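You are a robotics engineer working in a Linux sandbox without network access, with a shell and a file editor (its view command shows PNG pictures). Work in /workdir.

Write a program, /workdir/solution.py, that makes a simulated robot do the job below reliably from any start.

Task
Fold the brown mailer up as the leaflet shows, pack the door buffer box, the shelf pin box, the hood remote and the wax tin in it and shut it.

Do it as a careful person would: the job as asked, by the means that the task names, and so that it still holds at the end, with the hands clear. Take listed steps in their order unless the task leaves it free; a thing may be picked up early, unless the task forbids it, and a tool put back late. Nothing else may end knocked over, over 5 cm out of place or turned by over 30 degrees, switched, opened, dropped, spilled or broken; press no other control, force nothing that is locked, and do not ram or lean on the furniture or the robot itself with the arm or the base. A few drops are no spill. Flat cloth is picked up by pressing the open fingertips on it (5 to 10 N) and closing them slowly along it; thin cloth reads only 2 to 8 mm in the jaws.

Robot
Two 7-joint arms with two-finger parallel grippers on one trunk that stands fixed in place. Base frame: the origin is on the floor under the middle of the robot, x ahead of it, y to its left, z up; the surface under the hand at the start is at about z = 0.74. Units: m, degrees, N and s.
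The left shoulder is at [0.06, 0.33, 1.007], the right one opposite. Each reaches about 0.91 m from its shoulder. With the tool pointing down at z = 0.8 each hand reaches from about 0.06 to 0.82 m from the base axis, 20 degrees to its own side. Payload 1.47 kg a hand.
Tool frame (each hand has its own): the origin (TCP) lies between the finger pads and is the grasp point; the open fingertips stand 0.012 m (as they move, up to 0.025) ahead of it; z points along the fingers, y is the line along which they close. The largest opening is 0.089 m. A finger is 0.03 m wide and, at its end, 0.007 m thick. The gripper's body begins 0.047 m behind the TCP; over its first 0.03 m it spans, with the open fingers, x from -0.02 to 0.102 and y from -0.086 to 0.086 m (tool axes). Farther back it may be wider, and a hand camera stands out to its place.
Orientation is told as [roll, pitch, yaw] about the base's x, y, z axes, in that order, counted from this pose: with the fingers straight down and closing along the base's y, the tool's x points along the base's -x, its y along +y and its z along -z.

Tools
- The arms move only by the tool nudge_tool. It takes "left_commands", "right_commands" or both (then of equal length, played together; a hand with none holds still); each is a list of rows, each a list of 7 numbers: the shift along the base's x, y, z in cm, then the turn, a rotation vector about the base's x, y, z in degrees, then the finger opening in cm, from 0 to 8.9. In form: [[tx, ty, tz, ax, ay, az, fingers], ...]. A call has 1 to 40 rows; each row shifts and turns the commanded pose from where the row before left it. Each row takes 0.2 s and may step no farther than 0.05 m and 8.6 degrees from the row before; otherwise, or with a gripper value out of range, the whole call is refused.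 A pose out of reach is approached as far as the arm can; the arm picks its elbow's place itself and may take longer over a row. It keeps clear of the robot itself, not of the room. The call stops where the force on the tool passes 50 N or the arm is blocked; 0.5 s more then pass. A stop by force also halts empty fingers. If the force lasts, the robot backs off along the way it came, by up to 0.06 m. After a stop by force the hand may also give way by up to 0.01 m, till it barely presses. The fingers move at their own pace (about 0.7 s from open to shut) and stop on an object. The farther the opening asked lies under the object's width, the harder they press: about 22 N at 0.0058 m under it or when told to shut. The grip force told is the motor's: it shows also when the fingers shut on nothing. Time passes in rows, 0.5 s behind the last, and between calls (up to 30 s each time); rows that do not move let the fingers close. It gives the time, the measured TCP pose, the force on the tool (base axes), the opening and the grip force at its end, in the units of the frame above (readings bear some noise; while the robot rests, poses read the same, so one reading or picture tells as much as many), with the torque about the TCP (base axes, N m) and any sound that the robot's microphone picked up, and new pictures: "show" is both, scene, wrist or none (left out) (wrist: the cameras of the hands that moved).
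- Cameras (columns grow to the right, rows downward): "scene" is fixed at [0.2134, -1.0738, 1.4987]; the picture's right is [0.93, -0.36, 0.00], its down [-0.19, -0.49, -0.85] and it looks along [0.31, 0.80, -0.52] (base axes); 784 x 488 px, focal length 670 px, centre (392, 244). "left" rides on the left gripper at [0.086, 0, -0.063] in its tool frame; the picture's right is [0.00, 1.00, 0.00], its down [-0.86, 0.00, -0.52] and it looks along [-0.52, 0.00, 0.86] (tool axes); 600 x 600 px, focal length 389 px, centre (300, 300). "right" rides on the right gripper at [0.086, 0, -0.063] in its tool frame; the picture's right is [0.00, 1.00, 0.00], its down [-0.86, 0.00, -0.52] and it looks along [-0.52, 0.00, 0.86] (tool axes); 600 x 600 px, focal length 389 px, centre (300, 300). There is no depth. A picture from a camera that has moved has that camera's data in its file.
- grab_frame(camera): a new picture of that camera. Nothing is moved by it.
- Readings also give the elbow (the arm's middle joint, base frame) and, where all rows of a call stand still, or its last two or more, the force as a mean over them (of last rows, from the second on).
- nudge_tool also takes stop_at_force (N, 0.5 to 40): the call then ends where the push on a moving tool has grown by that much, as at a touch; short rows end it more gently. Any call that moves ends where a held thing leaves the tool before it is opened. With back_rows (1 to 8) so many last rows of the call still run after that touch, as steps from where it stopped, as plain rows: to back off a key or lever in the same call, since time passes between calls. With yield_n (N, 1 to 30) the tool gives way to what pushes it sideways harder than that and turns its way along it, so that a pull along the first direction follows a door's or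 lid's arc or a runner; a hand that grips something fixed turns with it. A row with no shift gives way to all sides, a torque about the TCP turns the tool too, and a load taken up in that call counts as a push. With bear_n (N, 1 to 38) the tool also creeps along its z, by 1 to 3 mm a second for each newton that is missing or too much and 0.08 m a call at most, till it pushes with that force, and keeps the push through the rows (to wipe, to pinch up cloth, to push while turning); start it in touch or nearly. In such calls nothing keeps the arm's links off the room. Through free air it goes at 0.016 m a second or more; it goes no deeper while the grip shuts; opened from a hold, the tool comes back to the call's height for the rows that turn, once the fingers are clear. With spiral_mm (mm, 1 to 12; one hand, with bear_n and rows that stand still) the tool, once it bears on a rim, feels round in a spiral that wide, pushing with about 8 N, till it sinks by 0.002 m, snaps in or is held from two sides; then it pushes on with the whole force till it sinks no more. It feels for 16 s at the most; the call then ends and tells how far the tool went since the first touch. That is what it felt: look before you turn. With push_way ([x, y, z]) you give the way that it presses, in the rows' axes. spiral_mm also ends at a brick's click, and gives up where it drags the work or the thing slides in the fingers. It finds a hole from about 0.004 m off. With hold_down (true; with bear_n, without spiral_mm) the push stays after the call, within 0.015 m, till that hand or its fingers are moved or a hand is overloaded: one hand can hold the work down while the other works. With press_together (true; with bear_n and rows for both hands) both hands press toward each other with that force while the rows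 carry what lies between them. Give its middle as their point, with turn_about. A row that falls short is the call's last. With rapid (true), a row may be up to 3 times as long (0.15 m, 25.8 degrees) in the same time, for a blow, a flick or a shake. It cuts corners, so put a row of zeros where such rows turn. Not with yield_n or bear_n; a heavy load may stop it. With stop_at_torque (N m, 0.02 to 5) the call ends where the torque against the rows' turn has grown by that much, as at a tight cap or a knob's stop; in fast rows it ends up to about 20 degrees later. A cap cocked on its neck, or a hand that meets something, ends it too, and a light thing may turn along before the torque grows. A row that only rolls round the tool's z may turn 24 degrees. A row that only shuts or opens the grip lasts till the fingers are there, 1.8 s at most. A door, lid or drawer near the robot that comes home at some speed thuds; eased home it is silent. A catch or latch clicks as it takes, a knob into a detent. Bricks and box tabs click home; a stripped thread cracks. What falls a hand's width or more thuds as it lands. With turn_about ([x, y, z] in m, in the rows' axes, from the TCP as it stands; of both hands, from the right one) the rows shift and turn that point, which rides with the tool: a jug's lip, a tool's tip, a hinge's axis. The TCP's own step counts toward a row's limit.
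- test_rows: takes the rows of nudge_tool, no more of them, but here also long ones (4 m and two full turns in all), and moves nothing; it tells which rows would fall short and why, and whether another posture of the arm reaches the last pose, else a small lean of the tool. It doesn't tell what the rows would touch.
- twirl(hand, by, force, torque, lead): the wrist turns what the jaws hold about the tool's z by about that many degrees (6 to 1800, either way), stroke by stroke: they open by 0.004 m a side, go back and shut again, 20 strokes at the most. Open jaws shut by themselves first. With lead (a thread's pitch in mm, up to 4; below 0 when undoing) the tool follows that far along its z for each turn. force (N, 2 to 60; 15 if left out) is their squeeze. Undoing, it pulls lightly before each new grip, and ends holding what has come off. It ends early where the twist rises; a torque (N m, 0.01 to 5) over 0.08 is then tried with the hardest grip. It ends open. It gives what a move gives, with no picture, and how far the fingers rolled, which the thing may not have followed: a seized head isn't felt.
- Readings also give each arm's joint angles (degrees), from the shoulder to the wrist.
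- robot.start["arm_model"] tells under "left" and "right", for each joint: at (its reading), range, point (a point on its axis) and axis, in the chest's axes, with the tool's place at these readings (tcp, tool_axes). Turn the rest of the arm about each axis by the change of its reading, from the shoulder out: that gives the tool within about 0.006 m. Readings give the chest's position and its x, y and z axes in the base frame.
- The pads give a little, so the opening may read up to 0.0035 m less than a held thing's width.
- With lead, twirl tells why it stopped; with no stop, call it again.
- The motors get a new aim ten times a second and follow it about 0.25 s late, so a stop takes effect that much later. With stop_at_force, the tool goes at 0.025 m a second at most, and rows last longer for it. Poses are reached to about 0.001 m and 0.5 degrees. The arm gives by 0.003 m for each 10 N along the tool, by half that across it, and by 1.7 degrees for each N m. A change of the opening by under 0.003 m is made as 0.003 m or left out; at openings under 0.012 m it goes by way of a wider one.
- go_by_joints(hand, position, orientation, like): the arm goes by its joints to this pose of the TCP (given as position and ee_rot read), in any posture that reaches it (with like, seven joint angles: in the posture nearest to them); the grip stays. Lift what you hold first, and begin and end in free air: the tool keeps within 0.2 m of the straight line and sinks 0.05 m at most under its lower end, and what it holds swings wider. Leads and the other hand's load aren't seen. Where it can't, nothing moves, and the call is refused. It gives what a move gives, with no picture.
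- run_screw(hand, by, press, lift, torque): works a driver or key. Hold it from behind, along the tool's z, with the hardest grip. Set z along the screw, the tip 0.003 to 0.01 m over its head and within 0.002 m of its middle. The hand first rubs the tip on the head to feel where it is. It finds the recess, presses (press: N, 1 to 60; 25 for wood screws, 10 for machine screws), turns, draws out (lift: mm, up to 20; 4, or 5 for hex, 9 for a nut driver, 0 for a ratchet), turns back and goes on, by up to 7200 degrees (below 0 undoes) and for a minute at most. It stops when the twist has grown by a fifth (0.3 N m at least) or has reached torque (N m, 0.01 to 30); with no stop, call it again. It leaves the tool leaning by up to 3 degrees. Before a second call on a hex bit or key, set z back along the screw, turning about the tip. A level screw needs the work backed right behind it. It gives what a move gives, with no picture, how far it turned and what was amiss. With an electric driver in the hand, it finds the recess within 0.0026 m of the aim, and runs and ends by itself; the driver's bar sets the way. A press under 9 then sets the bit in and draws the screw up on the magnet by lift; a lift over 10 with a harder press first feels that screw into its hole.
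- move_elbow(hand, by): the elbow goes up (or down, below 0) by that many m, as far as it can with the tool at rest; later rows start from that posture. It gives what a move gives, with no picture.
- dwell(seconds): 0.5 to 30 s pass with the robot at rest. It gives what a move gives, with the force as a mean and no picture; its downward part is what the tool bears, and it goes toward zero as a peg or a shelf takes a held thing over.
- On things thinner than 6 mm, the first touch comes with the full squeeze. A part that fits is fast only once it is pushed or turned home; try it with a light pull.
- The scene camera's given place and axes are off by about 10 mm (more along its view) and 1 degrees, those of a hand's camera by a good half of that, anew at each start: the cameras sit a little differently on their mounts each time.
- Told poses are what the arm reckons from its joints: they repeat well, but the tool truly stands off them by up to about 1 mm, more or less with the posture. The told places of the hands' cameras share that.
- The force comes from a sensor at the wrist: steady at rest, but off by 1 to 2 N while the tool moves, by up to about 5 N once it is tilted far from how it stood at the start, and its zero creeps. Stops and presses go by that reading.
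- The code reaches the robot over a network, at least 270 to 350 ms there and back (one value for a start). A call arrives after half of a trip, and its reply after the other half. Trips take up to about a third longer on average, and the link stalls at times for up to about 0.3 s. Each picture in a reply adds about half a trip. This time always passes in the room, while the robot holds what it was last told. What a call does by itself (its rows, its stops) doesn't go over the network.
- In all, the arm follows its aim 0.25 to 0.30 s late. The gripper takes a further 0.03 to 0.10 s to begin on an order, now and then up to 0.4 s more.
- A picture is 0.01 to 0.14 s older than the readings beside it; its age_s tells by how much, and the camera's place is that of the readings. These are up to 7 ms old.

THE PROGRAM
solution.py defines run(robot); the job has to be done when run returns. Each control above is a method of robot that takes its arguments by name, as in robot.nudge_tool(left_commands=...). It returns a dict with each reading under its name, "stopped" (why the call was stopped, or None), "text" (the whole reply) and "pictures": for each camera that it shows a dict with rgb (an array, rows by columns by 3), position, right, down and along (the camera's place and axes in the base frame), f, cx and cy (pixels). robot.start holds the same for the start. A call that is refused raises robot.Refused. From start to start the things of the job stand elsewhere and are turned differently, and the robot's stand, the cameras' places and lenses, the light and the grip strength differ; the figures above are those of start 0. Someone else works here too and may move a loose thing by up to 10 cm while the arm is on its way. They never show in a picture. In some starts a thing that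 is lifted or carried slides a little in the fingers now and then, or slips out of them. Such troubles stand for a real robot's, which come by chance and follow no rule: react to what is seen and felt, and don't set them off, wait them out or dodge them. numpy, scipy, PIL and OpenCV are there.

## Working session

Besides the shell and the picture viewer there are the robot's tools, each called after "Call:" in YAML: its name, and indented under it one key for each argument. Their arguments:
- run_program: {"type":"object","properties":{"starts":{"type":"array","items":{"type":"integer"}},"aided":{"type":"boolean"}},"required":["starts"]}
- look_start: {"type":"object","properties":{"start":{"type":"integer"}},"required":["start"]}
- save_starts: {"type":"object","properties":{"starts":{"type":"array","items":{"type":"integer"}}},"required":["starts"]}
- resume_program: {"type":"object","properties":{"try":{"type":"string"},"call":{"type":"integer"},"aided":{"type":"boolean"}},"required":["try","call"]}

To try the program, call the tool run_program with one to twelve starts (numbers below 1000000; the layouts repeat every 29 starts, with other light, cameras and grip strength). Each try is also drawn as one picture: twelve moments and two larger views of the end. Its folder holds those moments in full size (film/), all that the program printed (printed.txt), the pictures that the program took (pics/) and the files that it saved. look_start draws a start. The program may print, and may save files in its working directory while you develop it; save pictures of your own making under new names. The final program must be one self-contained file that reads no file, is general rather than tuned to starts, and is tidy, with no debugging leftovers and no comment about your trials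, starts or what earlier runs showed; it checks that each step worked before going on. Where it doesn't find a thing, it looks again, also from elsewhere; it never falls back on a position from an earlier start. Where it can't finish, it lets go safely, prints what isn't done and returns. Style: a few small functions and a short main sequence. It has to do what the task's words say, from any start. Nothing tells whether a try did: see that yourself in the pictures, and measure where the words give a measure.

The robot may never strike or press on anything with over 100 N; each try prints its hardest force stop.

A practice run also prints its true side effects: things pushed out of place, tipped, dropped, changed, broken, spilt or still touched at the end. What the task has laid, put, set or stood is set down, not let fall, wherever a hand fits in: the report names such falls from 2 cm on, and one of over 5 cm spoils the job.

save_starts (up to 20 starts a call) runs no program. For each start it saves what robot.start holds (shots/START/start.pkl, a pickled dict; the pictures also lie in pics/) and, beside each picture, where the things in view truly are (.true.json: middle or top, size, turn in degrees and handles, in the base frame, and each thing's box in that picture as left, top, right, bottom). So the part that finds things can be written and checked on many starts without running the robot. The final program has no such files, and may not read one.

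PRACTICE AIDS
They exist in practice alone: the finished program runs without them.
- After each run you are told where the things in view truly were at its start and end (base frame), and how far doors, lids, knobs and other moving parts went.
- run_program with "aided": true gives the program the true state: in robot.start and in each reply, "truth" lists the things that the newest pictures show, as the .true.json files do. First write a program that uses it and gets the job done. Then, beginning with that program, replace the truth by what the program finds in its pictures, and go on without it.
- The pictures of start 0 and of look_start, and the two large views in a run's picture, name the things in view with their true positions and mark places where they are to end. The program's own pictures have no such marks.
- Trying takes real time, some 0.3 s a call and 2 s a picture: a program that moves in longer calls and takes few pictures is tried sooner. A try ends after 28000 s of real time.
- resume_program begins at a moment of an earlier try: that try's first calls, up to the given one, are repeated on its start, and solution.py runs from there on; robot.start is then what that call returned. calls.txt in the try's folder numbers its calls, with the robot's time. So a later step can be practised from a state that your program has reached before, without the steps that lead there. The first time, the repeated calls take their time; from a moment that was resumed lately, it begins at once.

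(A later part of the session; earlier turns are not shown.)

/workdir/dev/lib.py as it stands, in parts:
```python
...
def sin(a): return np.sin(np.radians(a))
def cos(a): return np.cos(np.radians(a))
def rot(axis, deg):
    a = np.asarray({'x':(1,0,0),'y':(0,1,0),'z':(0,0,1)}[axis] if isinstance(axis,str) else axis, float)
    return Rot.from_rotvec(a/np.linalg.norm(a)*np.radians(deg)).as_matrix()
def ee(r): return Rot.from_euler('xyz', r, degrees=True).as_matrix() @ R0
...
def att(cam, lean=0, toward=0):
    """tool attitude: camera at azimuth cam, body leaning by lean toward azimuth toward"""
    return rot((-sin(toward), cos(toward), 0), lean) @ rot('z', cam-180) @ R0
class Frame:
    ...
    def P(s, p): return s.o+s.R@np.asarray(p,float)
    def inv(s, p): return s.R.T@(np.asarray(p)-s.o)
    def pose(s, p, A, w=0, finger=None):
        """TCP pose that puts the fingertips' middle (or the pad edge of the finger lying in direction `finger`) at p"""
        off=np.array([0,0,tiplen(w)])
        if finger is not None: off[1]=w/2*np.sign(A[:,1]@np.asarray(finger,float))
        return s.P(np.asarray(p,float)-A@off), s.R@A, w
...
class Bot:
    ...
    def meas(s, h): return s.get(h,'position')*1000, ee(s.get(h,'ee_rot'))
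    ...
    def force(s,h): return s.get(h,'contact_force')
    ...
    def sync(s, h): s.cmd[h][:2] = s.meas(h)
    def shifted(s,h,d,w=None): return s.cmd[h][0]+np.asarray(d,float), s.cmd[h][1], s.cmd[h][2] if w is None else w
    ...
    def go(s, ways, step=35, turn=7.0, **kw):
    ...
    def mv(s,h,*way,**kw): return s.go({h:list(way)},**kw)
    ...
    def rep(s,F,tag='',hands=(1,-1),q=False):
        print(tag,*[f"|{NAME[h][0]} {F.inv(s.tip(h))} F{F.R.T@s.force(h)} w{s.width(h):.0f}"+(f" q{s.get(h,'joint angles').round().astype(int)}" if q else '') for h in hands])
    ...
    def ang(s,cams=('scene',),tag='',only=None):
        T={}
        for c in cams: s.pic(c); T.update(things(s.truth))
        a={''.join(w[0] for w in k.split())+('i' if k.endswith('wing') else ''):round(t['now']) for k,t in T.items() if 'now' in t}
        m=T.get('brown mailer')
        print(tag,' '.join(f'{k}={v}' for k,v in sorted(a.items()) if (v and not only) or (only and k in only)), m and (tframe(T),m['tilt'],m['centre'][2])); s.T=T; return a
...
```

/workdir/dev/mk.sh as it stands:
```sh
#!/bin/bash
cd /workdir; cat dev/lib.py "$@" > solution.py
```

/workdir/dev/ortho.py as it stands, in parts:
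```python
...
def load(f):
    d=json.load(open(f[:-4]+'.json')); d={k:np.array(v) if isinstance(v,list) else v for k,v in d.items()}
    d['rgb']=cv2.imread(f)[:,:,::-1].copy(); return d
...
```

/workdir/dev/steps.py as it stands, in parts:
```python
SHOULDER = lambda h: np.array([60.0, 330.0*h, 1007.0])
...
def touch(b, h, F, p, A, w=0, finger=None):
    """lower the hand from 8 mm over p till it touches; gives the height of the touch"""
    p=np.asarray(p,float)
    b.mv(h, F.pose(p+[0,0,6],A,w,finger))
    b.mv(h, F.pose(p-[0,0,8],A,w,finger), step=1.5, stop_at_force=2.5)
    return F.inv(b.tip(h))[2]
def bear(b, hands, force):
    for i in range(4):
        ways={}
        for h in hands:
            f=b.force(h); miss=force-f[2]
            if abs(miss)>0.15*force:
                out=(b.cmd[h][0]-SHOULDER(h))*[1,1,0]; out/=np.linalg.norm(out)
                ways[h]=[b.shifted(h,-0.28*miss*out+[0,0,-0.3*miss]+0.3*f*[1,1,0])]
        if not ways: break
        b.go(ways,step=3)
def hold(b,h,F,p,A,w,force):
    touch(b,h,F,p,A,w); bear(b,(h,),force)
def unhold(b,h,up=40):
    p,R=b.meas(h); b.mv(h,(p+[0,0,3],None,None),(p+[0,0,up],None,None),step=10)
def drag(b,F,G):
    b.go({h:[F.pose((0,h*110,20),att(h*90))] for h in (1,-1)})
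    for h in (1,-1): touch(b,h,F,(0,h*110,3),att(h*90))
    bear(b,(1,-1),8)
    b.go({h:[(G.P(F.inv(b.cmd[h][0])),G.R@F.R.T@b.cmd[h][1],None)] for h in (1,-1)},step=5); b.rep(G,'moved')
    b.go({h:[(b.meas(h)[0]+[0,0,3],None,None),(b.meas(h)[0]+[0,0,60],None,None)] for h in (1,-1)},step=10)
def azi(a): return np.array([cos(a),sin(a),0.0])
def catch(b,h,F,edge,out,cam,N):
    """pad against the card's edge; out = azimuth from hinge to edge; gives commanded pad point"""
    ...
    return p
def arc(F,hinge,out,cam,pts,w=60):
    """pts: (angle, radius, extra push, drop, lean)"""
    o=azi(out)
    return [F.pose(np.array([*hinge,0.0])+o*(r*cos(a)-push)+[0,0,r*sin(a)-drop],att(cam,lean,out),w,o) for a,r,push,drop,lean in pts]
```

```bash
cd /workdir; python - <<'E'
s=open('dev/steps.py').read()
a=s.index('def bear('); b_=s.index('def azi')
new='''def bear(b, hands, force):
    ways={}
    for h in hands:
        out=(b.cmd[h][0]-SHOULDER(h))*[1,1,0]; out/=np.linalg.norm(out)
        ways[h]=[b.shifted(h,-0.33*force*out*k) for k in (0,0.2,0.5,0.75,0.9,1,1,1,1,1)]
    b.go(ways,bear_n=force,hold_down=True,push_way=[0,0,-1])
def hold(b,h,F,p,A,w,force):
    touch(b,h,F,p,A,w); bear(b,(h,),force)
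def unhold(b,hands,up=40):
    goal={h:(b.meas(h)[0]+[0,0,up],None,b.cmd[h][2]) for h in hands}
    for i in range(3):
        b.go({h:[goal[h]] for h in hands},step=12)
        if not b.last['stopped'] and all(np.linalg.norm(b.meas(h)[0]-goal[h][0])<3 for h in hands): break
        print('  unhold again',[b.meas(h)[0]-goal[h][0] for h in hands])
        for h in hands: b.sync(h)
def drag(b,F,G):
    b.go({h:[F.pose((0,h*110,20),att(h*90))] for h in (1,-1)})
    for h in (1,-1): touch(b,h,F,(0,h*110,3),att(h*90))
    b.go({h:[(G.P(F.inv(b.cmd[h][0])),G.R@F.R.T@b.cmd[h][1],None)] for h in (1,-1)},step=5,bear_n=8); b.rep(G,'moved')
    unhold(b,(1,-1),60)
'''
s=s[:a]+new+s[b_:]
s=s.replace("def arc(F,hinge,out,cam,pts,w=60):","def arc(F,hinge,out,cam,pts,w=60,skew=lambda a:0):").replace("att(cam,lean,out),w,o) for","att(cam+skew(a),lean,out+skew(a)),w,o) for")
open('dev/steps.py','w').write(s)
E
cat > dev/e.py <<'E'
def run(robot):
    b=Bot(robot); F=Frame(517,0,-0.5)
    b.go({1:[F.pose((0,45,30),att(90),60)],-1:[F.pose((232,-105,60),att(-90,6,0),60,(1,0,0))]})
    hold(b,1,F,(0,45,3),att(90),60,18); b.rep(F,'hold')
    p=catch(b,-1,F,(224,-107),-18,-108,4); pre=224-p[0]; b.rep(F)
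    I=np.interp
    def pts(angs): return arc(F,(59,p[1]),0,-90,[(a,I(a,[45,70],[165,150]),I(a,[0,40,70],[pre,pre,-2]),I(a,[0,70,120,170],[-p[2],0,0,-3]),6) for a in angs],skew=lambda a:I(a,[20,70],[-18,0]))
    for a0,a1 in ((1,5),(6,12),(13,20),(25,50),(55,75),(80,100)):
        b.mv(-1,*pts(np.linspace(a0,a1,6)),step=8); b.rep(F,a1); A=b.ang((-1,),only=('bw','l','rlwi','tf'))
        if np.linalg.norm(b.force(-1))<0.6: return
    b.mv(-1,*pts(np.linspace(95,45,8)),step=15); b.ang((1,-1,'scene'))
    unhold(b,(1,)); b.mv(1,F.pose((0,195,30),att(90),70)); hold(b,1,F,(0,195,3),att(90),70,18)
    for a0,a1 in ((50,100),(105,140),(145,160),(163,170)):
        b.mv(-1,*pts(np.linspace(a0,a1,8)),step=12); b.rep(F,a1); b.ang((1,),only=('bw','l','rlwi','tf'))
    b.mv(-1,*pts(np.linspace(165,75,12)),step=25); b.ang((1,-1,'scene'))
E
dev/mk.sh dev/steps.py dev/e.py
```

```text
(no output)
```

Call:
resume_program:
  try: "runs/018_start9"
  call: 29
  aided: true

```text
start 9: the program ran to its end; ended at 84 s after 19 calls; force stops 0; side effects: wb box is still touched; picture: runs/020_start9/film.png
truly, at the start (base frame, m): brown mailer middle [0.575, 0.005, 0.741], turned -93.0 degrees; door buffer box middle [0.558, -0.285, 0.748], turned -85.0 degrees; brown mailer inside top [0.579, 0.005, 0.743], turned -93.0 degrees; shelf pin box middle [0.52, 0.307, 0.749], turned -121.0 degrees; hood remote middle [0.719, -0.296, 0.748], turned -163.0 degrees; wax tin middle [0.716, 0.243, 0.749], turned 23.0 degrees; brown mailer right front ear middle [0.479, -0.111, 0.741], turned to -0.0 degrees (shut 90.0, open 0.0); brown mailer right inner wall middle [0.564, -0.194, 0.741], turned to 0.0 degrees (shut 90.0, open 0.0); brown mailer right wall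 top middle [0.566, -0.16, 0.741], turned to 0.0 degrees (shut 90.0, open 0.0); brown mailer left front ear middle [0.493, 0.131, 0.741], turned to -0.0 degrees (shut 90.0, open 0.0); brown mailer right outer wall middle [0.568, -0.125, 0.741], turned to -0.0 degrees (shut 90.0, open 0.0); brown mailer left inner wall middle [0.587, 0.204, 0.741], turned to 0.0 degrees (shut 90.0, open 0.0); brown mailer left wall top middle [0.585, 0.169, 0.741], turned to 0.0 degrees (shut 90.0, open 0.0); brown mailer left outer wall middle [0.583, 0.135, 0.741], turned to -0.0 degrees (shut 90.0, open 0.0); brown mailer right back ear middle [0.657, -0.121, 0.741], turned to 0.0 degrees (shut 90.0, open 0.0); brown mailer front wall middle [0.485, 0.01, 0.741], turned to 0.0 degrees (shut 90.0, open 0.0)
truly, at the end (base frame, m): brown mailer middle [0.515, 0.0, 0.741], turned -91.0 degrees; door buffer box middle [0.558, -0.285, 0.748], turned -85.0 degrees; brown mailer inside top [0.519, 0.0, 0.743], turned -91.0 degrees; shelf pin box middle [0.52, 0.307, 0.749], turned -121.0 degrees; hood remote middle [0.719, -0.296, 0.748], turned -163.0 degrees; wax tin middle [0.716, 0.243, 0.749], turned 23.0 degrees; brown mailer left outer wall middle [0.517, 0.13, 0.742], turned to 0.0 degrees (shut 90.0, open 0.0); brown mailer back wall middle [0.605, -0.001, 0.747], turned to 10.8 degrees (shut 90.0, open 0.0); brown mailer front wall middle [0.425, 0.001, 0.742], turned to 0.0 degrees (shut 90.0, open 0.0); brown mailer left back ear middle [0.606, 0.12, 0.747], turned to 0.0 degrees (shut 90.0, open 0.0); brown mailer left front ear middle [0.428, 0.123, 0.742], turned to 0.0 degrees (shut 90.0, open 0.0); brown mailer left wall top middle [0.518, 0.165, 0.742], turned to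 0.1 degrees (shut 90.0, open 0.0); brown mailer left inner wall middle [0.518, 0.199, 0.742], turned to -0.0 degrees (shut 90.0, open 0.0); brown mailer right lid wing middle [0.686, -0.113, 0.78], turned to 1.3 degrees (shut 90.0, open 0.0); brown mailer right back ear middle [0.602, -0.123, 0.747], turned to 0.0 degrees (shut 90.0, open 0.0); brown mailer right outer wall middle [0.513, -0.13, 0.741], turned to -0.0 degrees (shut 90.0, open 0.0)
truly, parts that move: brown mailer right front ear turns from 90 (shut) to 0 (open) degrees: -0 at the start, -0 to -0 on the way, 0 at the end; brown mailer right inner wall turns from 90 (shut) to 0 (open) degrees: 0 at the start, 0 to 0 on the way, 0 at the end; brown mailer right wall top turns from 90 (shut) to 0 (open) degrees: 0 at the start, 0 to 0.1 on the way, 0.1 at the end; brown mailer left front ear turns from 90 (shut) to 0 (open) degrees: -0 at the start, -0 to -0 on the way, 0 at the end; brown mailer right outer wall turns from 90 (shut) to 0 (open) degrees: -0 at the start, -0 to -0 on the way, -0 at the end; brown mailer left inner wall turns from 90 (shut) to 0 (open) degrees: 0 at the start, 0 to 0 on the way, -0 at the end; brown mailer left wall top turns from 90 (shut) to 0 (open) degrees: 0 at the start, 0 to 0.1 on the way, 0.1 at the end; brown mailer left outer wall turns from 90 (shut) to 0 (open) degrees: -0 at the start, -0 to -0 on the way, 0 at the end
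hold |l [ 0.5 44.8  2.4] F[-0.4 -0.  18.4] w62 |r [ 201.3 -105.5   63.2] F[-0.1 -0.   0.1] w60
catch 1 [-5.   1.6 -0.6] [ 5.7 -0.8  2. ] [-2.   0.   3.9]
 |l [ 0.1 44.9  2.4] F[-1.5  0.5 19.2] w62 |r [193.4 -97.7   3.9] F[ 5.7 -0.8  2. ] w61
5 |l [-0.7 45.1  2.3] F[-1.8  1.1 18.3] w62 |r [191.6 -98.7  16.7] F[ 5.8 -1.3 -0.2] w61
 bw=3 l=2 rlwi=1 tf=0 (F(515.0,0.0,-1.0), 0, 0.741)
12 |l [-0.8 45.1  2.3] F[-1.8  1.1 18.4] w62 |r [188.7 -98.8  36.7] F[ 5.1 -1.4  0.1] w61
 bw=7 l=6 rlwi=1 tf=0 (F(515.0,0.0,-1.0), 0, 0.741)
20 |l [-0.8 45.1  2.3] F[-1.9  1.1 18.3] w62 |r [182.3 -98.9  58.6] F[ 4.7 -1.8  0. ] w61
 bw=12 l=10 rlwi=1 tf=0 (F(515.0,0.0,-1.0), 0, 0.741)
50 |l [-0.8 45.1  2.3] F[-1.9  1.2 18.2] w62 |r [ 134.2 -104.8  130.5] F[ 5.6 -1.8  4. ] w61
 bw=40 l=14 rlwi=2 tf=0 (F(515.0,0.0,-1.0), 0, 0.741)
75 |l [-0.8 45.   2.3] F[-1.7  1.  18.2] w62 |r [  69.4 -106.1  147.6] F[ 0.  -0.1  0.1] w60
 bw=11 rlwi=1 (F(515.0,0.0,-0.9), 0, 0.741)
```

```bash
cd /workdir; cat >> dev/steps.py <<'E'
I=np.interp
def swing(F,hinge,out,cam,r,angs,pre,z0,lean,deep,skew=lambda a:0,w=60):
    o=azi(out); res=[]
    for a in angs:
        l=lean(a); d=max(a,90-l); e=deep(a)
        p=np.array([*hinge,0.0])+o*(r*cos(a)-e*cos(d)-pre(a))+[0,0,r*sin(a)-e*sin(d)+I(a,[0,60,120,180],[z0,1.5,1.5,3])]
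        res.append(F.pose(p,att(cam+skew(a),l,out+skew(a)),w,o))
    return res
E
cat > dev/e.py <<'E'
def run(robot):
    b=Bot(robot); F=Frame(517,0,-0.5)
    b.go({1:[F.pose((0,45,30),att(90),60)],-1:[F.pose((232,-105,60),att(-90,6,0),60,(1,0,0))]})
    hold(b,1,F,(0,45,3),att(90),60,18); b.rep(F,'hold')
    p=catch(b,-1,F,(224,-107),-18,-108,4); pre=224-p[0]; b.rep(F)
    def pts(angs): return swing(F,(59,p[1]),0,-90,165,angs,lambda a:I(a,[0,10,35,45],[pre,pre-1,pre-1,0]),p[2],lambda a:6,lambda a:I(a,[36,55],[0,16]),lambda a:I(a,[45,80],[-18,0]))
    for a0,a1 in ((1,35),(37,45),(47,55),(58,75),(80,100)):
        b.mv(-1,*pts(np.linspace(a0,a1,12 if a0<5 else 5)),step=8); b.rep(F,a1,(-1,)); A=b.ang((-1,),only=('bw','l','rlwi','tf'))
        if np.linalg.norm(b.force(-1))<0.6: return
    b.mv(-1,*pts(np.linspace(95,45,8)),step=15); b.ang((1,-1,'scene'))
    unhold(b,(1,)); b.mv(1,F.pose((0,195,30),att(90),70)); hold(b,1,F,(0,195,3),att(90),70,18)
    for a0,a1 in ((50,100),(105,140),(145,160),(163,170)):
        b.mv(-1,*pts(np.linspace(a0,a1,8)),step=12); b.rep(F,a1,(-1,)); b.ang((1,),only=('bw','l','rlwi','tf'))
    b.mv(-1,*pts(np.linspace(165,75,12)),step=25); b.ang((1,-1,'scene'))
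E
dev/mk.sh dev/steps.py dev/e.py
```

```text
(no output)
```

Call:
resume_program:
  try: "runs/018_start9"
  call: 29
  aided: true

```text
start 9: the program ran to its end; ended at 75 s after 11 calls; force stops 0; side effects: wb box is still touched; picture: runs/021_start9/film.png
truly, at the start (base frame, m): brown mailer middle [0.575, 0.005, 0.741], turned -93.0 degrees; door buffer box middle [0.558, -0.285, 0.748], turned -85.0 degrees; brown mailer inside top [0.579, 0.005, 0.743], turned -93.0 degrees; shelf pin box middle [0.52, 0.307, 0.749], turned -121.0 degrees; hood remote middle [0.719, -0.296, 0.748], turned -163.0 degrees; wax tin middle [0.716, 0.243, 0.749], turned 23.0 degrees; brown mailer right front ear middle [0.479, -0.111, 0.741], turned to -0.0 degrees (shut 90.0, open 0.0); brown mailer right inner wall middle [0.564, -0.194, 0.741], turned to 0.0 degrees (shut 90.0, open 0.0); brown mailer right wall top middle [0.566, -0.16, 0.741], turned to 0.0 degrees (shut 90.0, open 0.0); brown mailer left front ear middle [0.493, 0.131, 0.741], turned to -0.0 degrees (shut 90.0, open 0.0); brown mailer right outer wall middle [0.568, -0.125, 0.741], turned to -0.0 degrees (shut 90.0, open 0.0); brown mailer left inner wall middle [0.587, 0.204, 0.741], turned to 0.0 degrees (shut 90.0, open 0.0); brown mailer left wall top middle [0.585, 0.169, 0.741], turned to 0.0 degrees (shut 90.0, open 0.0); brown mailer left outer wall middle [0.583, 0.135, 0.741], turned to -0.0 degrees (shut 90.0, open 0.0); brown mailer right back ear middle [0.657, -0.121, 0.741], turned to 0.0 degrees (shut 90.0, open 0.0); brown mailer front wall middle [0.485, 0.01, 0.741], turned to 0.0 degrees (shut 90.0, open 0.0)
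truly, at the end (base frame, m): brown mailer middle [0.515, 0.0, 0.741], turned -91.0 degrees; door buffer box middle [0.558, -0.285, 0.748], turned -85.0 degrees; brown mailer inside top [0.519, 0.0, 0.743], turned -91.0 degrees; shelf pin box middle [0.52, 0.307, 0.749], turned -121.0 degrees; hood remote middle [0.719, -0.296, 0.748], turned -163.0 degrees; wax tin middle [0.716, 0.243, 0.749], turned 23.0 degrees; brown mailer left outer wall middle [0.517, 0.13, 0.742], turned to 0.0 degrees (shut 90.0, open 0.0); brown mailer back wall middle [0.606, -0.001, 0.741], turned to -0.0 degrees (shut 90.0, open 0.0); brown mailer front wall middle [0.425, 0.001, 0.742], turned to 0.0 degrees (shut 90.0, open 0.0); brown mailer left back ear middle [0.606, 0.12, 0.742], turned to 0.0 degrees (shut 90.0, open 0.0); brown mailer right lid wing middle [0.694, -0.113, 0.742], turned to 0.8 degrees (shut 90.0, open 0.0); brown mailer left front ear middle [0.428, 0.122, 0.742], turned to 0.0 degrees (shut 90.0, open 0.0); brown mailer left wall top middle [0.518, 0.165, 0.742], turned to 0.1 degrees (shut 90.0, open 0.0); brown mailer right back ear middle [0.603, -0.122, 0.742], turned to 0.0 degrees (shut 90.0, open 0.0); brown mailer lid middle [0.695, -0.003, 0.742], turned to 0.2 degrees (shut 90.0, open 0.0); brown mailer left inner wall middle [0.518, 0.199, 0.742], turned to -0.0 degrees (shut 90.0, open 0.0)
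truly, parts that move: brown mailer right front ear turns from 90 (shut) to 0 (open) degrees: -0 at the start, -0 to -0 on the way, 0 at the end; brown mailer right inner wall turns from 90 (shut) to 0 (open) degrees: 0 at the start, 0 to 0 on the way, 0 at the end; brown mailer right wall top turns from 90 (shut) to 0 (open) degrees: 0 at the start, 0 to 0.1 on the way, 0.1 at the end; brown mailer left front ear turns from 90 (shut) to 0 (open) degrees: -0 at the start, -0 to -0 on the way, 0 at the end; brown mailer right outer wall turns from 90 (shut) to 0 (open) degrees: -0 at the start, -0 to -0 on the way, 0 at the end; brown mailer left inner wall turns from 90 (shut) to 0 (open) degrees: 0 at the start, 0 to 0 on the way, -0 at the end; brown mailer left wall top turns from 90 (shut) to 0 (open) degrees: 0 at the start, 0 to 0.1 on the way, 0.1 at the end; brown mailer left outer wall turns from 90 (shut) to 0 (open) degrees: -0 at the start, -0 to -0 on the way, 0 at the end
hold |l [ 0.5 44.8  2.4] F[-0.4 -0.  18.4] w62 |r [ 201.3 -105.5   63.2] F[-0.1 -0.   0.1] w60
catch 1 [-5.   1.6 -0.6] [ 5.7 -0.8  2. ] [-2.   0.   3.9]
 |l [ 0.1 44.9  2.4] F[-1.5  0.5 19.2] w62 |r [193.4 -97.7   3.9] F[ 5.7 -0.8  2. ] w61
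35 |r [161.7 -96.7  98.6] F[ 0.  -0.2  0. ] w60
 bw=0 l=0 rlwi=1 (F(515.0,0.0,-1.0), 0, 0.741)
```

```bash
cd /workdir; python - <<'E'
s=open('dev/steps.py').read()
s=s[:s.index('def arc(')]
s+='''I=np.interp
UP=np.array([0,0,1.0])
def pry(b,h,F,edge,r,out,skew,cam,N,stops,step=3):
    """lift a flat panel by friction on its cut edge"""
    o=azi(out); n=azi(out+skew); e=np.array([*edge,0.0]); hinge=e-r*o; axis=np.cross(o,UP)
    p=catch(b,h,F,edge,out+skew,cam+skew,N); pre=(e-p)@n; A=att(cam+skew,6,out+skew); a0=0
    for a1 in stops:
        way=[F.pose(hinge+rot(axis,a)@(r*o-pre*n)+UP*I(a,[0,20],[p[2],0.5]),A,60,n) for a in np.linspace(a0,a1,int((a1-a0)*r/57.3/step)+2)[1:]]
        b.mv(h,*way); f=rot(axis,-a1)@F.R.T@b.force(h); print(' pry',a1,round(pre,1),f)
        if f@n<1.5: return a0
        pre+=np.clip(0.7*(N-f@n),-2,3); a0=a1
    b.mv(h,F.pose(hinge+rot(axis,a1-2)@((r+12)*o),A,60,n),step=6)
    return a1
def swing(F,hinge,out,cam,r,angs,lean,deep,pre=lambda a:0,w=60):
    o=azi(out); res=[]
    for a in angs:
        d=max(a,90-lean)
        p=np.array([*hinge,0.0])+o*(r*cos(a)-deep*cos(d)-pre(a))+UP*(r*sin(a)-deep*sin(d)+I(a,[0,120,180],[1.5,1.5,3]))
        res.append(F.pose(p,att(cam,lean,out),w,o))
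    return res
'''
open('dev/steps.py','w').write(s)
E
cat > dev/e.py <<'E'
def run(robot):
    b=Bot(robot); F=Frame(517,0,-0.5)
    b.go({1:[F.pose((0,45,30),att(90),60)],-1:[F.pose((232,-105,60),att(-90,6,0),60,(1,0,0))]})
    hold(b,1,F,(0,45,3),att(90),60,18)
    a=pry(b,-1,F,(225,-107),166,0,-18,-90,7,(10,25,45,70,100),step=4); A=b.ang((1,-1,'scene'))
    if a<100: return
    def pts(angs,**k): return swing(F,(59,-107),0,-90,165,angs,6,16,**k)
    b.mv(-1,*swing(F,(59,-107),0,-90,180,np.linspace(90,30,8),6,0),*pts([32]))
    unhold(b,(1,)); b.mv(1,F.pose((0,195,30),att(90),70)); hold(b,1,F,(0,195,3),att(90),70,18)
    for a0,a1 in ((35,100),(105,140),(145,160),(163,170)):
        b.mv(-1,*pts(np.linspace(a0,a1,10)),step=12); b.rep(F,a1,(-1,)); b.ang((1,),only=('bw','l','rlwi','tf'))
    b.mv(-1,*pts(np.linspace(165,75,12)),step=25); b.ang((1,-1,'scene'))
E
dev/mk.sh dev/steps.py dev/e.py
```

```text
(no output)
```

Call:
resume_program:
  try: "runs/018_start9"
  call: 29
  aided: true

```text
start 9: the program ran to its end; ended at 90 s after 17 calls; force stops 0; side effects: wb box is still touched; picture: runs/022_start9/film.png
truly, at the start (base frame, m): brown mailer middle [0.575, 0.005, 0.741], turned -93.0 degrees; door buffer box middle [0.558, -0.285, 0.748], turned -85.0 degrees; brown mailer inside top [0.579, 0.005, 0.743], turned -93.0 degrees; shelf pin box middle [0.52, 0.307, 0.749], turned -121.0 degrees; hood remote middle [0.719, -0.296, 0.748], turned -163.0 degrees; wax tin middle [0.716, 0.243, 0.749], turned 23.0 degrees; brown mailer right front ear middle [0.479, -0.111, 0.741], turned to -0.0 degrees (shut 90.0, open 0.0); brown mailer right inner wall middle [0.564, -0.194, 0.741], turned to 0.0 degrees (shut 90.0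, open 0.0); brown mailer right wall top middle [0.566, -0.16, 0.741], turned to 0.0 degrees (shut 90.0, open 0.0); brown mailer left front ear middle [0.493, 0.131, 0.741], turned to -0.0 degrees (shut 90.0, open 0.0); brown mailer right outer wall middle [0.568, -0.125, 0.741], turned to -0.0 degrees (shut 90.0, open 0.0); brown mailer left inner wall middle [0.587, 0.204, 0.741], turned to 0.0 degrees (shut 90.0, open 0.0); brown mailer left wall top middle [0.585, 0.169, 0.741], turned to 0.0 degrees (shut 90.0, open 0.0); brown mailer left outer wall middle [0.583, 0.135, 0.741], turned to -0.0 degrees (shut 90.0, open 0.0); brown mailer right back ear middle [0.657, -0.121, 0.741], turned to 0.0 degrees (shut 90.0, open 0.0); brown mailer front wall middle [0.485, 0.01, 0.741], turned to 0.0 degrees (shut 90.0, open 0.0)
truly, at the end (base frame, m): brown mailer middle [0.515, 0.0, 0.741], turned -91.0 degrees; door buffer box middle [0.558, -0.285, 0.748], turned -85.0 degrees; brown mailer inside top [0.519, 0.0, 0.743], turned -91.0 degrees; shelf pin box middle [0.52, 0.307, 0.749], turned -121.0 degrees; hood remote middle [0.719, -0.296, 0.748], turned -163.0 degrees; wax tin middle [0.716, 0.243, 0.749], turned 23.0 degrees; brown mailer left outer wall middle [0.517, 0.13, 0.742], turned to 0.0 degrees (shut 90.0, open 0.0); brown mailer back wall middle [0.603, -0.001, 0.753], turned to 21.7 degrees (shut 90.0, open 0.0); brown mailer front wall middle [0.424, 0.002, 0.742], turned to 0.0 degrees (shut 90.0, open 0.0); brown mailer left back ear middle [0.604, 0.12, 0.753], turned to 0.0 degrees (shut 90.0, open 0.0); brown mailer left front ear middle [0.427, 0.123, 0.742], turned to 0.0 degrees (shut 90.0, open 0.0); brown mailer left wall top middle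 [0.517, 0.165, 0.742], turned to 0.1 degrees (shut 90.0, open 0.0); brown mailer left inner wall middle [0.518, 0.199, 0.742], turned to -0.0 degrees (shut 90.0, open 0.0); brown mailer lid middle [0.68, -0.003, 0.796], turned to 11.0 degrees (shut 90.0, open 0.0); brown mailer right outer wall middle [0.512, -0.13, 0.741], turned to -0.0 degrees (shut 90.0, open 0.0); brown mailer left lid wing middle [0.683, 0.108, 0.796], turned to 0.0 degrees (shut 90.0, open 0.0)
truly, parts that move: brown mailer right front ear turns from 90 (shut) to 0 (open) degrees: -0 at the start, -0 to -0 on the way, 0 at the end; brown mailer right inner wall turns from 90 (shut) to 0 (open) degrees: 0 at the start, 0 to 0 on the way, 0 at the end; brown mailer right wall top turns from 90 (shut) to 0 (open) degrees: 0 at the start, 0 to 0.1 on the way, 0.1 at the end; brown mailer left front ear turns from 90 (shut) to 0 (open) degrees: -0 at the start, -0 to -0 on the way, 0 at the end; brown mailer right outer wall turns from 90 (shut) to 0 (open) degrees: -0 at the start, -0 to -0 on the way, -0 at the end; brown mailer left inner wall turns from 90 (shut) to 0 (open) degrees: 0 at the start, 0 to 0 on the way, -0 at the end; brown mailer left wall top turns from 90 (shut) to 0 (open) degrees: 0 at the start, 0 to 0.1 on the way, 0.1 at the end; brown mailer left outer wall turns from 90 (shut) to 0 (open) degrees: -0 at the start, -0 to -0 on the way, 0 at the end
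catch 1 [-6.7  2.2 -0.6] [ 6.5 -1.3  0.4] [-3.9  0.4  3.7]
 pry 10 7.0 [ 5.  -1.6 -0.9]
 pry 25 8.2 [ 5.8 -2.3 -1.9]
 pry 45 8.8 [ 6.7 -2.5 -1.9]
 pry 70 8.6 [ 8.3 -2.2 -2. ]
 pry 100 7.6 [-0.  -0.2 -0.1]
 bw=22 l=11 (F(515.0,0.0,-0.9), 0, 0.741)
```

```bash
cd /workdir; cat > dev/e.py <<'E'
def run(robot):
    b=Bot(robot); F=Frame(517,0,-0.5)
    b.go({1:[F.pose((0,45,30),att(90),60)],-1:[F.pose((232,-105,60),att(-90,6,0),60,(1,0,0))]})
    hold(b,1,F,(0,45,3),att(90),60,18)
    a=pry(b,-1,F,(225,-107),166,0,-18,-90,6,(10,25,42),step=4); A=b.ang((1,-1))
    if a<42: return
    def pts(angs,**k): return swing(F,(59,-107),0,-90,169,angs,6,16,**k)
    b.mv(-1,*pts([35,20,8],pre=lambda a:-12))
    for a0,a1 in ((8,30),(33,60),(65,100)):
        b.mv(-1,*pts(np.linspace(a0,a1,8),pre=lambda a:I(a,[8,12,30,45],[0,3,3,0])),step=12); b.rep(F,a1,(-1,)); b.ang((-1,),only=('bw','l','rlwi','tf'))
    b.mv(-1,*pts(np.linspace(95,40,8)),step=25); b.ang((1,-1,'scene'))
    unhold(b,(1,)); b.mv(1,F.pose((0,195,30),att(90),70)); hold(b,1,F,(0,195,3),att(90),70,18)
    for a0,a1 in ((45,100),(105,140),(145,160),(163,170)):
        b.mv(-1,*pts(np.linspace(a0,a1,10)),step=12); b.rep(F,a1,(-1,)); b.ang((1,),only=('bw','l','rlwi','tf'))
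    b.mv(-1,*pts(np.linspace(165,75,12)),step=25); b.ang((1,-1,'scene'))
E
dev/mk.sh dev/steps.py dev/e.py
```

```text
(no output)
```

Call:
resume_program:
  try: "runs/018_start9"
  call: 29
  aided: true

```text
start 9: the program ran to its end; ended at 131 s after 44 calls; force stops 0; side effects: wb box left dust is still touched; wb box left inner is still touched; picture: runs/023_start9/film.png
truly, at the start (base frame, m): brown mailer middle [0.575, 0.005, 0.741], turned -93.0 degrees; door buffer box middle [0.558, -0.285, 0.748], turned -85.0 degrees; brown mailer inside top [0.579, 0.005, 0.743], turned -93.0 degrees; shelf pin box middle [0.52, 0.307, 0.749], turned -121.0 degrees; hood remote middle [0.719, -0.296, 0.748], turned -163.0 degrees; wax tin middle [0.716, 0.243, 0.749], turned 23.0 degrees; brown mailer right front ear middle [0.479, -0.111, 0.741], turned to -0.0 degrees (shut 90.0, open 0.0); brown mailer right inner wall middle [0.564, -0.194, 0.741], turned to 0.0 degrees (shut 90.0, open 0.0); brown mailer right wall top middle [0.566, -0.16, 0.741], turned to 0.0 degrees (shut 90.0, open 0.0); brown mailer left front ear middle [0.493, 0.131, 0.741], turned to -0.0 degrees (shut 90.0, open 0.0); brown mailer right outer wall middle [0.568, -0.125, 0.741], turned to -0.0 degrees (shut 90.0, open 0.0); brown mailer left inner wall middle [0.587, 0.204, 0.741], turned to 0.0 degrees (shut 90.0, open 0.0); brown mailer left wall top middle [0.585, 0.169, 0.741], turned to 0.0 degrees (shut 90.0, open 0.0); brown mailer left outer wall middle [0.583, 0.135, 0.741], turned to -0.0 degrees (shut 90.0, open 0.0); brown mailer right back ear middle [0.657, -0.121, 0.741], turned to 0.0 degrees (shut 90.0, open 0.0); brown mailer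 front wall middle [0.485, 0.01, 0.741], turned to 0.0 degrees (shut 90.0, open 0.0)
truly, at the end (base frame, m): brown mailer middle [0.51, 0.002, 0.742], turned -93.0 degrees; door buffer box middle [0.558, -0.285, 0.748], turned -85.0 degrees; shelf pin box middle [0.52, 0.307, 0.749], turned -121.0 degrees; hood remote middle [0.719, -0.296, 0.748], turned -163.0 degrees; wax tin middle [0.716, 0.243, 0.749], turned 23.0 degrees; brown mailer left inner wall middle [0.522, 0.201, 0.741], turned to 0.2 degrees (shut 90.0, open 0.0); brown mailer left wall top middle [0.52, 0.167, 0.741], turned to -0.2 degrees (shut 90.0, open 0.0); brown mailer left outer wall middle [0.518, 0.132, 0.742], turned to 0.0 degrees (shut 90.0, open 0.0); brown mailer left back ear middle [0.565, 0.121, 0.769], turned to -1.1 degrees (shut 90.0, open 0.0); brown mailer left lid wing middle [0.505, 0.113, 0.836], turned to 1.4 degrees (shut 90.0, open 0.0); brown mailer left front ear middle [0.428, 0.129, 0.742], turned to 0.2 degrees (shut 90.0, open 0.0); brown mailer right lid wing middle [0.493, -0.107, 0.836], turned to 1.5 degrees (shut 90.0, open 0.0); brown mailer right back ear middle [0.551, -0.121, 0.769], turned to -1.1 degrees (shut 90.0, open 0.0); brown mailer lid middle [0.5, 0.003, 0.836], turned to 27.8 degrees (shut 90.0, open 0.0); brown mailer back wall middle [0.557, 0.0, 0.771], turned to 113.1 degrees (shut 90.0, open 0.0); brown mailer right outer wall middle [0.503, -0.127, 0.742], turned to 0.0 degrees (shut 90.0, open 0.0)
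truly, parts that move: brown mailer right front ear turns from 90 (shut) to 0 (open) degrees: -0 at the start, -0 to 0.8 on the way, 0.8 at the end; brown mailer right inner wall turns from 90 (shut) to 0 (open) degrees: 0 at the start, 0 to 0 on the way, 0 at the end; brown mailer right wall top turns from 90 (shut) to 0 (open) degrees: 0 at the start, 0 to 0.1 on the way, 0.1 at the end; brown mailer left front ear turns from 90 (shut) to 0 (open) degrees: -0 at the start, -0 to 0.2 on the way, 0.2 at the end; brown mailer right outer wall turns from 90 (shut) to 0 (open) degrees: -0 at the start, -0 to -0 on the way, 0 at the end; brown mailer left inner wall turns from 90 (shut) to 0 (open) degrees: 0 at the start, 0 to 0.2 on the way, 0.2 at the end; brown mailer left wall top turns from 90 (shut) to 0 (open) degrees: 0 at the start, -0.2 to 0.1 on the way, -0.2 at the end; brown mailer left outer wall turns from 90 (shut) to 0 (open) degrees: -0 at the start, -0.1 to 0.2 on the way, 0 at the end
catch 1 [-6.5  2.1 -0.6] [ 6.9 -1.5  0.3] [-3.2  0.7  3.6]
 pry 10 6.8 [ 5.2 -2.2 -1. ]
 pry 25 7.1 [ 4.6 -2.7 -1.8]
 pry 42 7.7 [ 5.1 -2.2 -1.9]
 bw=7 l=-2 rlwi=1 (F(515.0,0.0,-1.0), 0, 0.741)
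30 |r [ 174.2 -108.8   75.8] F[ 5.9 -1.3  1.8] w61
 bw=23 l=7 rlwi=0 tf=0 (F(514.0,0.0,-1.0), 0, 0.741)
60 |r [ 112.3 -107.3  135.3] F[ 2.1 -1.4  0.8] w60
 bw=51 l=12 rlwi=0 tf=0 (F(514.0,0.0,-1.0), 0, 0.741)
100 |r [   7.5 -110.9  156.2] F[10.  -4.5 -0.9] w62
 bw=69 l=36 rlwi=3 tf=-4 (F(507.0,-2.0,-6.0), 0, 0.742)
 bw=32 l=16 rlwi=1 (F(511.0,1.0,-4.0), 0, 0.741)
  > stopped in row 3 (left hand): the held thing left the tool; the commanded pose is now the measured one
  unhold again [array([ -4.4,   3.3, -28.7])]
100 |r [   1.9 -105.1  154.9] F[ 1.  -0.5  1.1] w60
 l=28 rlwi=1 tf=0 (F(510.0,2.0,-3.0), 0, 0.742)
140 |r [ -88.5 -105.2  103.2] F[-0.1 -0.3  1.2] w60
 l=30 rlwi=2 tf=0 (F(510.0,2.0,-3.0), 0, 0.742)
160 |r [-114.7 -105.2   58.1] F[ 1.4 -0.1  1.6] w60
 rlwi=2 tf=0 (F(510.0,2.0,-3.2), 0, 0.742)
170 |r [-122.1 -105.4   32.2] F[0.7 0.1 2. ] w60
 rlwi=3 tf=0 (F(510.0,2.0,-3.2), 0, 0.742)
 bw=113 l=28 lbe=-1 llwi=1 rbe=-1 rlwi=2 (F(510.0,2.0,-3.2), 0, 0.742)
```

View /workdir/runs/023_start9/film.png

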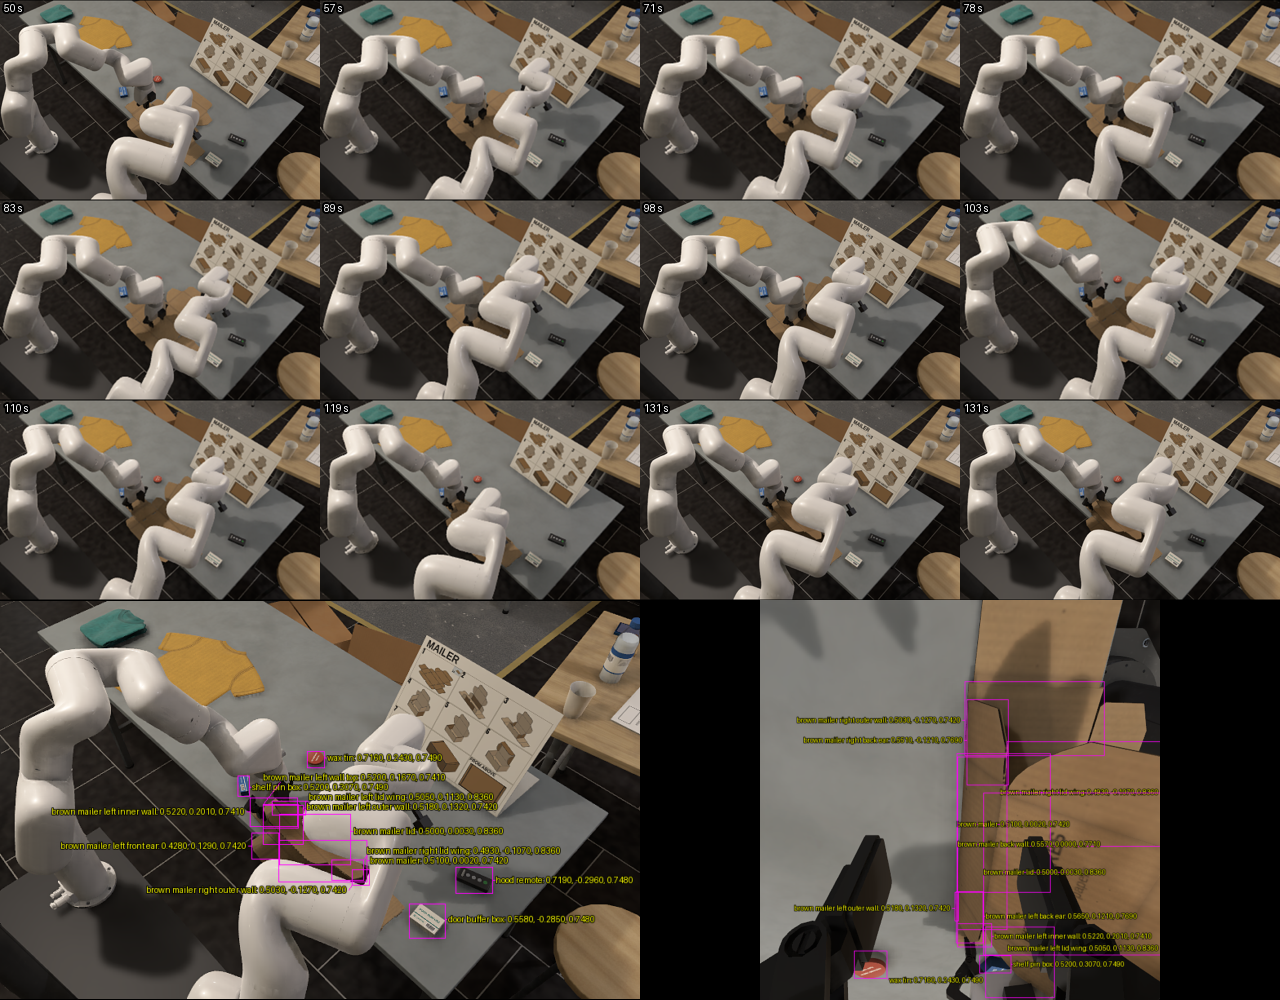

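```bash
cd /workdir; cat > dev/hand.py <<'E'
import sys,pickle,numpy as np,cv2
sys.path.insert(0,'/workdir/dev'); from lib import *
out=[]
for st,h,ax in ((0,'left',0),(5,'left',0),(19,'right',0),(6,'right',0)):
    S=pickle.load(open(f'shots/{st}/start.pkl','rb')); P=S['scene'] if 'scene' in S else S['pictures']['scene']
    p=np.array(S[h+'_position']); R=ee(S[h+'_ee_rot'])
    X,Z=np.meshgrid(np.arange(-120,140,0.8),np.arange(-270,40,0.8))
    W=p+(X[...,None]*R[:,ax]+Z[...,None]*R[:,2])/1000-np.array(P['position'])
    d=W@np.array(P['along']); u=P['cx']+P['f']*(W@np.array(P['right']))/d; v=P['cy']+P['f']*(W@np.array(P['down']))/d
    im=cv2.remap(np.ascontiguousarray(P['rgb'][...,::-1]),u.astype('f4'),v.astype('f4'),cv2.INTER_CUBIC)
    im=(255*(im/255.)**0.6).astype('u1')
    for x in range(-100,140,50): cv2.line(im,(int((x+120)/.8),0),(int((x+120)/.8),999),(0,255,255) if x==0 else (0,120,255),1)
    for z in range(-250,40,50): cv2.line(im,(0,int((z+270)/.8)),(999,int((z+270)/.8)),(0,255,255) if z==0 else (0,120,255),1)
    out.append(im)
cv2.imwrite('dev/v.png',np.hstack(out))
E
python dev/hand.py
```

```text
(no output)
```

View /workdir/dev/v.png

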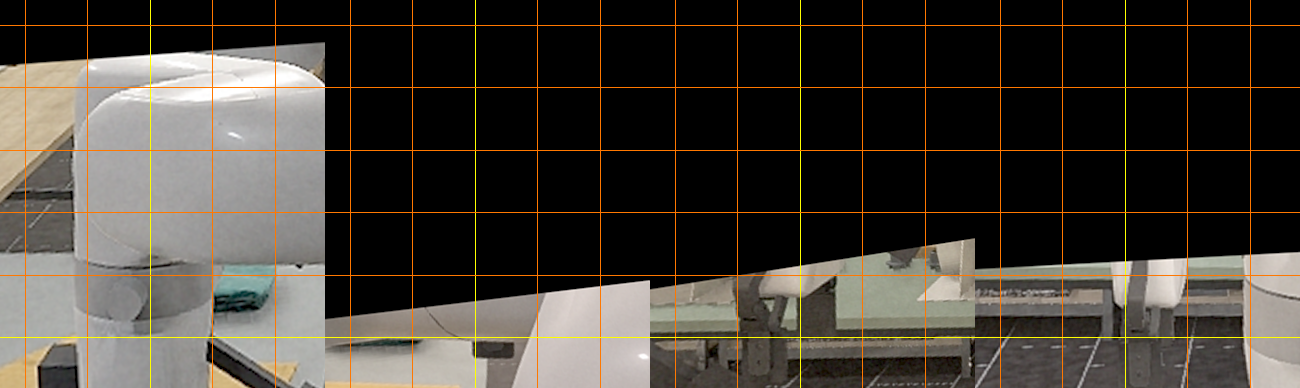

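```bash
cd /workdir; cat > dev/hand.py <<'E'
import sys,pickle,numpy as np,cv2
sys.path.insert(0,'/workdir/dev'); from lib import *
out=[]
for st in range(29):
  for h in ('left','right'):
    S=pickle.load(open(f'shots/{st}/start.pkl','rb')); P=S['scene'] if 'scene' in S else S['pictures']['scene']
    p=np.array(S[h+'_position']); R=ee(S[h+'_ee_rot'])
    X,Z=np.meshgrid(np.arange(-120,140,0.8),np.arange(-230,40,0.8))
    W=p+(X[...,None]*R[:,0]+Z[...,None]*R[:,2])/1000-np.array(P['position'])
    d=W@np.array(P['along']); u=P['cx']+P['f']*(W@np.array(P['right']))/d; v=P['cy']+P['f']*(W@np.array(P['down']))/d
    if v.min()<0 or u.min()<0 or u.max()>784: continue
    dd=p-P['position']; dd/=np.linalg.norm(dd)
    if (dd[1]>0)!=(h=='right'): continue
    im=cv2.remap(np.ascontiguousarray(P['rgb'][...,::-1]),u.astype('f4'),v.astype('f4'),cv2.INTER_CUBIC)
    im=(255*(im/255.)**0.6).astype('u1')
    for x in range(-100,140,50): cv2.line(im,(int((x+120)/.8),0),(int((x+120)/.8),999),(0,255,255) if x==0 else (0,120,255),1)
    for z in range(-200,40,50): cv2.line(im,(0,int((z+230)/.8)),(999,int((z+230)/.8)),(0,255,255) if z==0 else (0,120,255),1)
    out.append((abs(dd[1]),st,h,dd,im))
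out.sort(key=lambda t:-t[0]); print([(o[1],o[2],o[3].round(2).tolist()) for o in out[:4]])
cv2.imwrite('dev/v.png',np.hstack([o[-1] for o in out[:4]]))
E
python dev/hand.py
```

```text
[(0, 'right', [0.19, 0.86, -0.46]), (8, 'left', [0.13, -0.79, -0.6]), (23, 'left', [0.15, -0.77, -0.62]), (10, 'left', [-0.01, -0.77, -0.64])]
```

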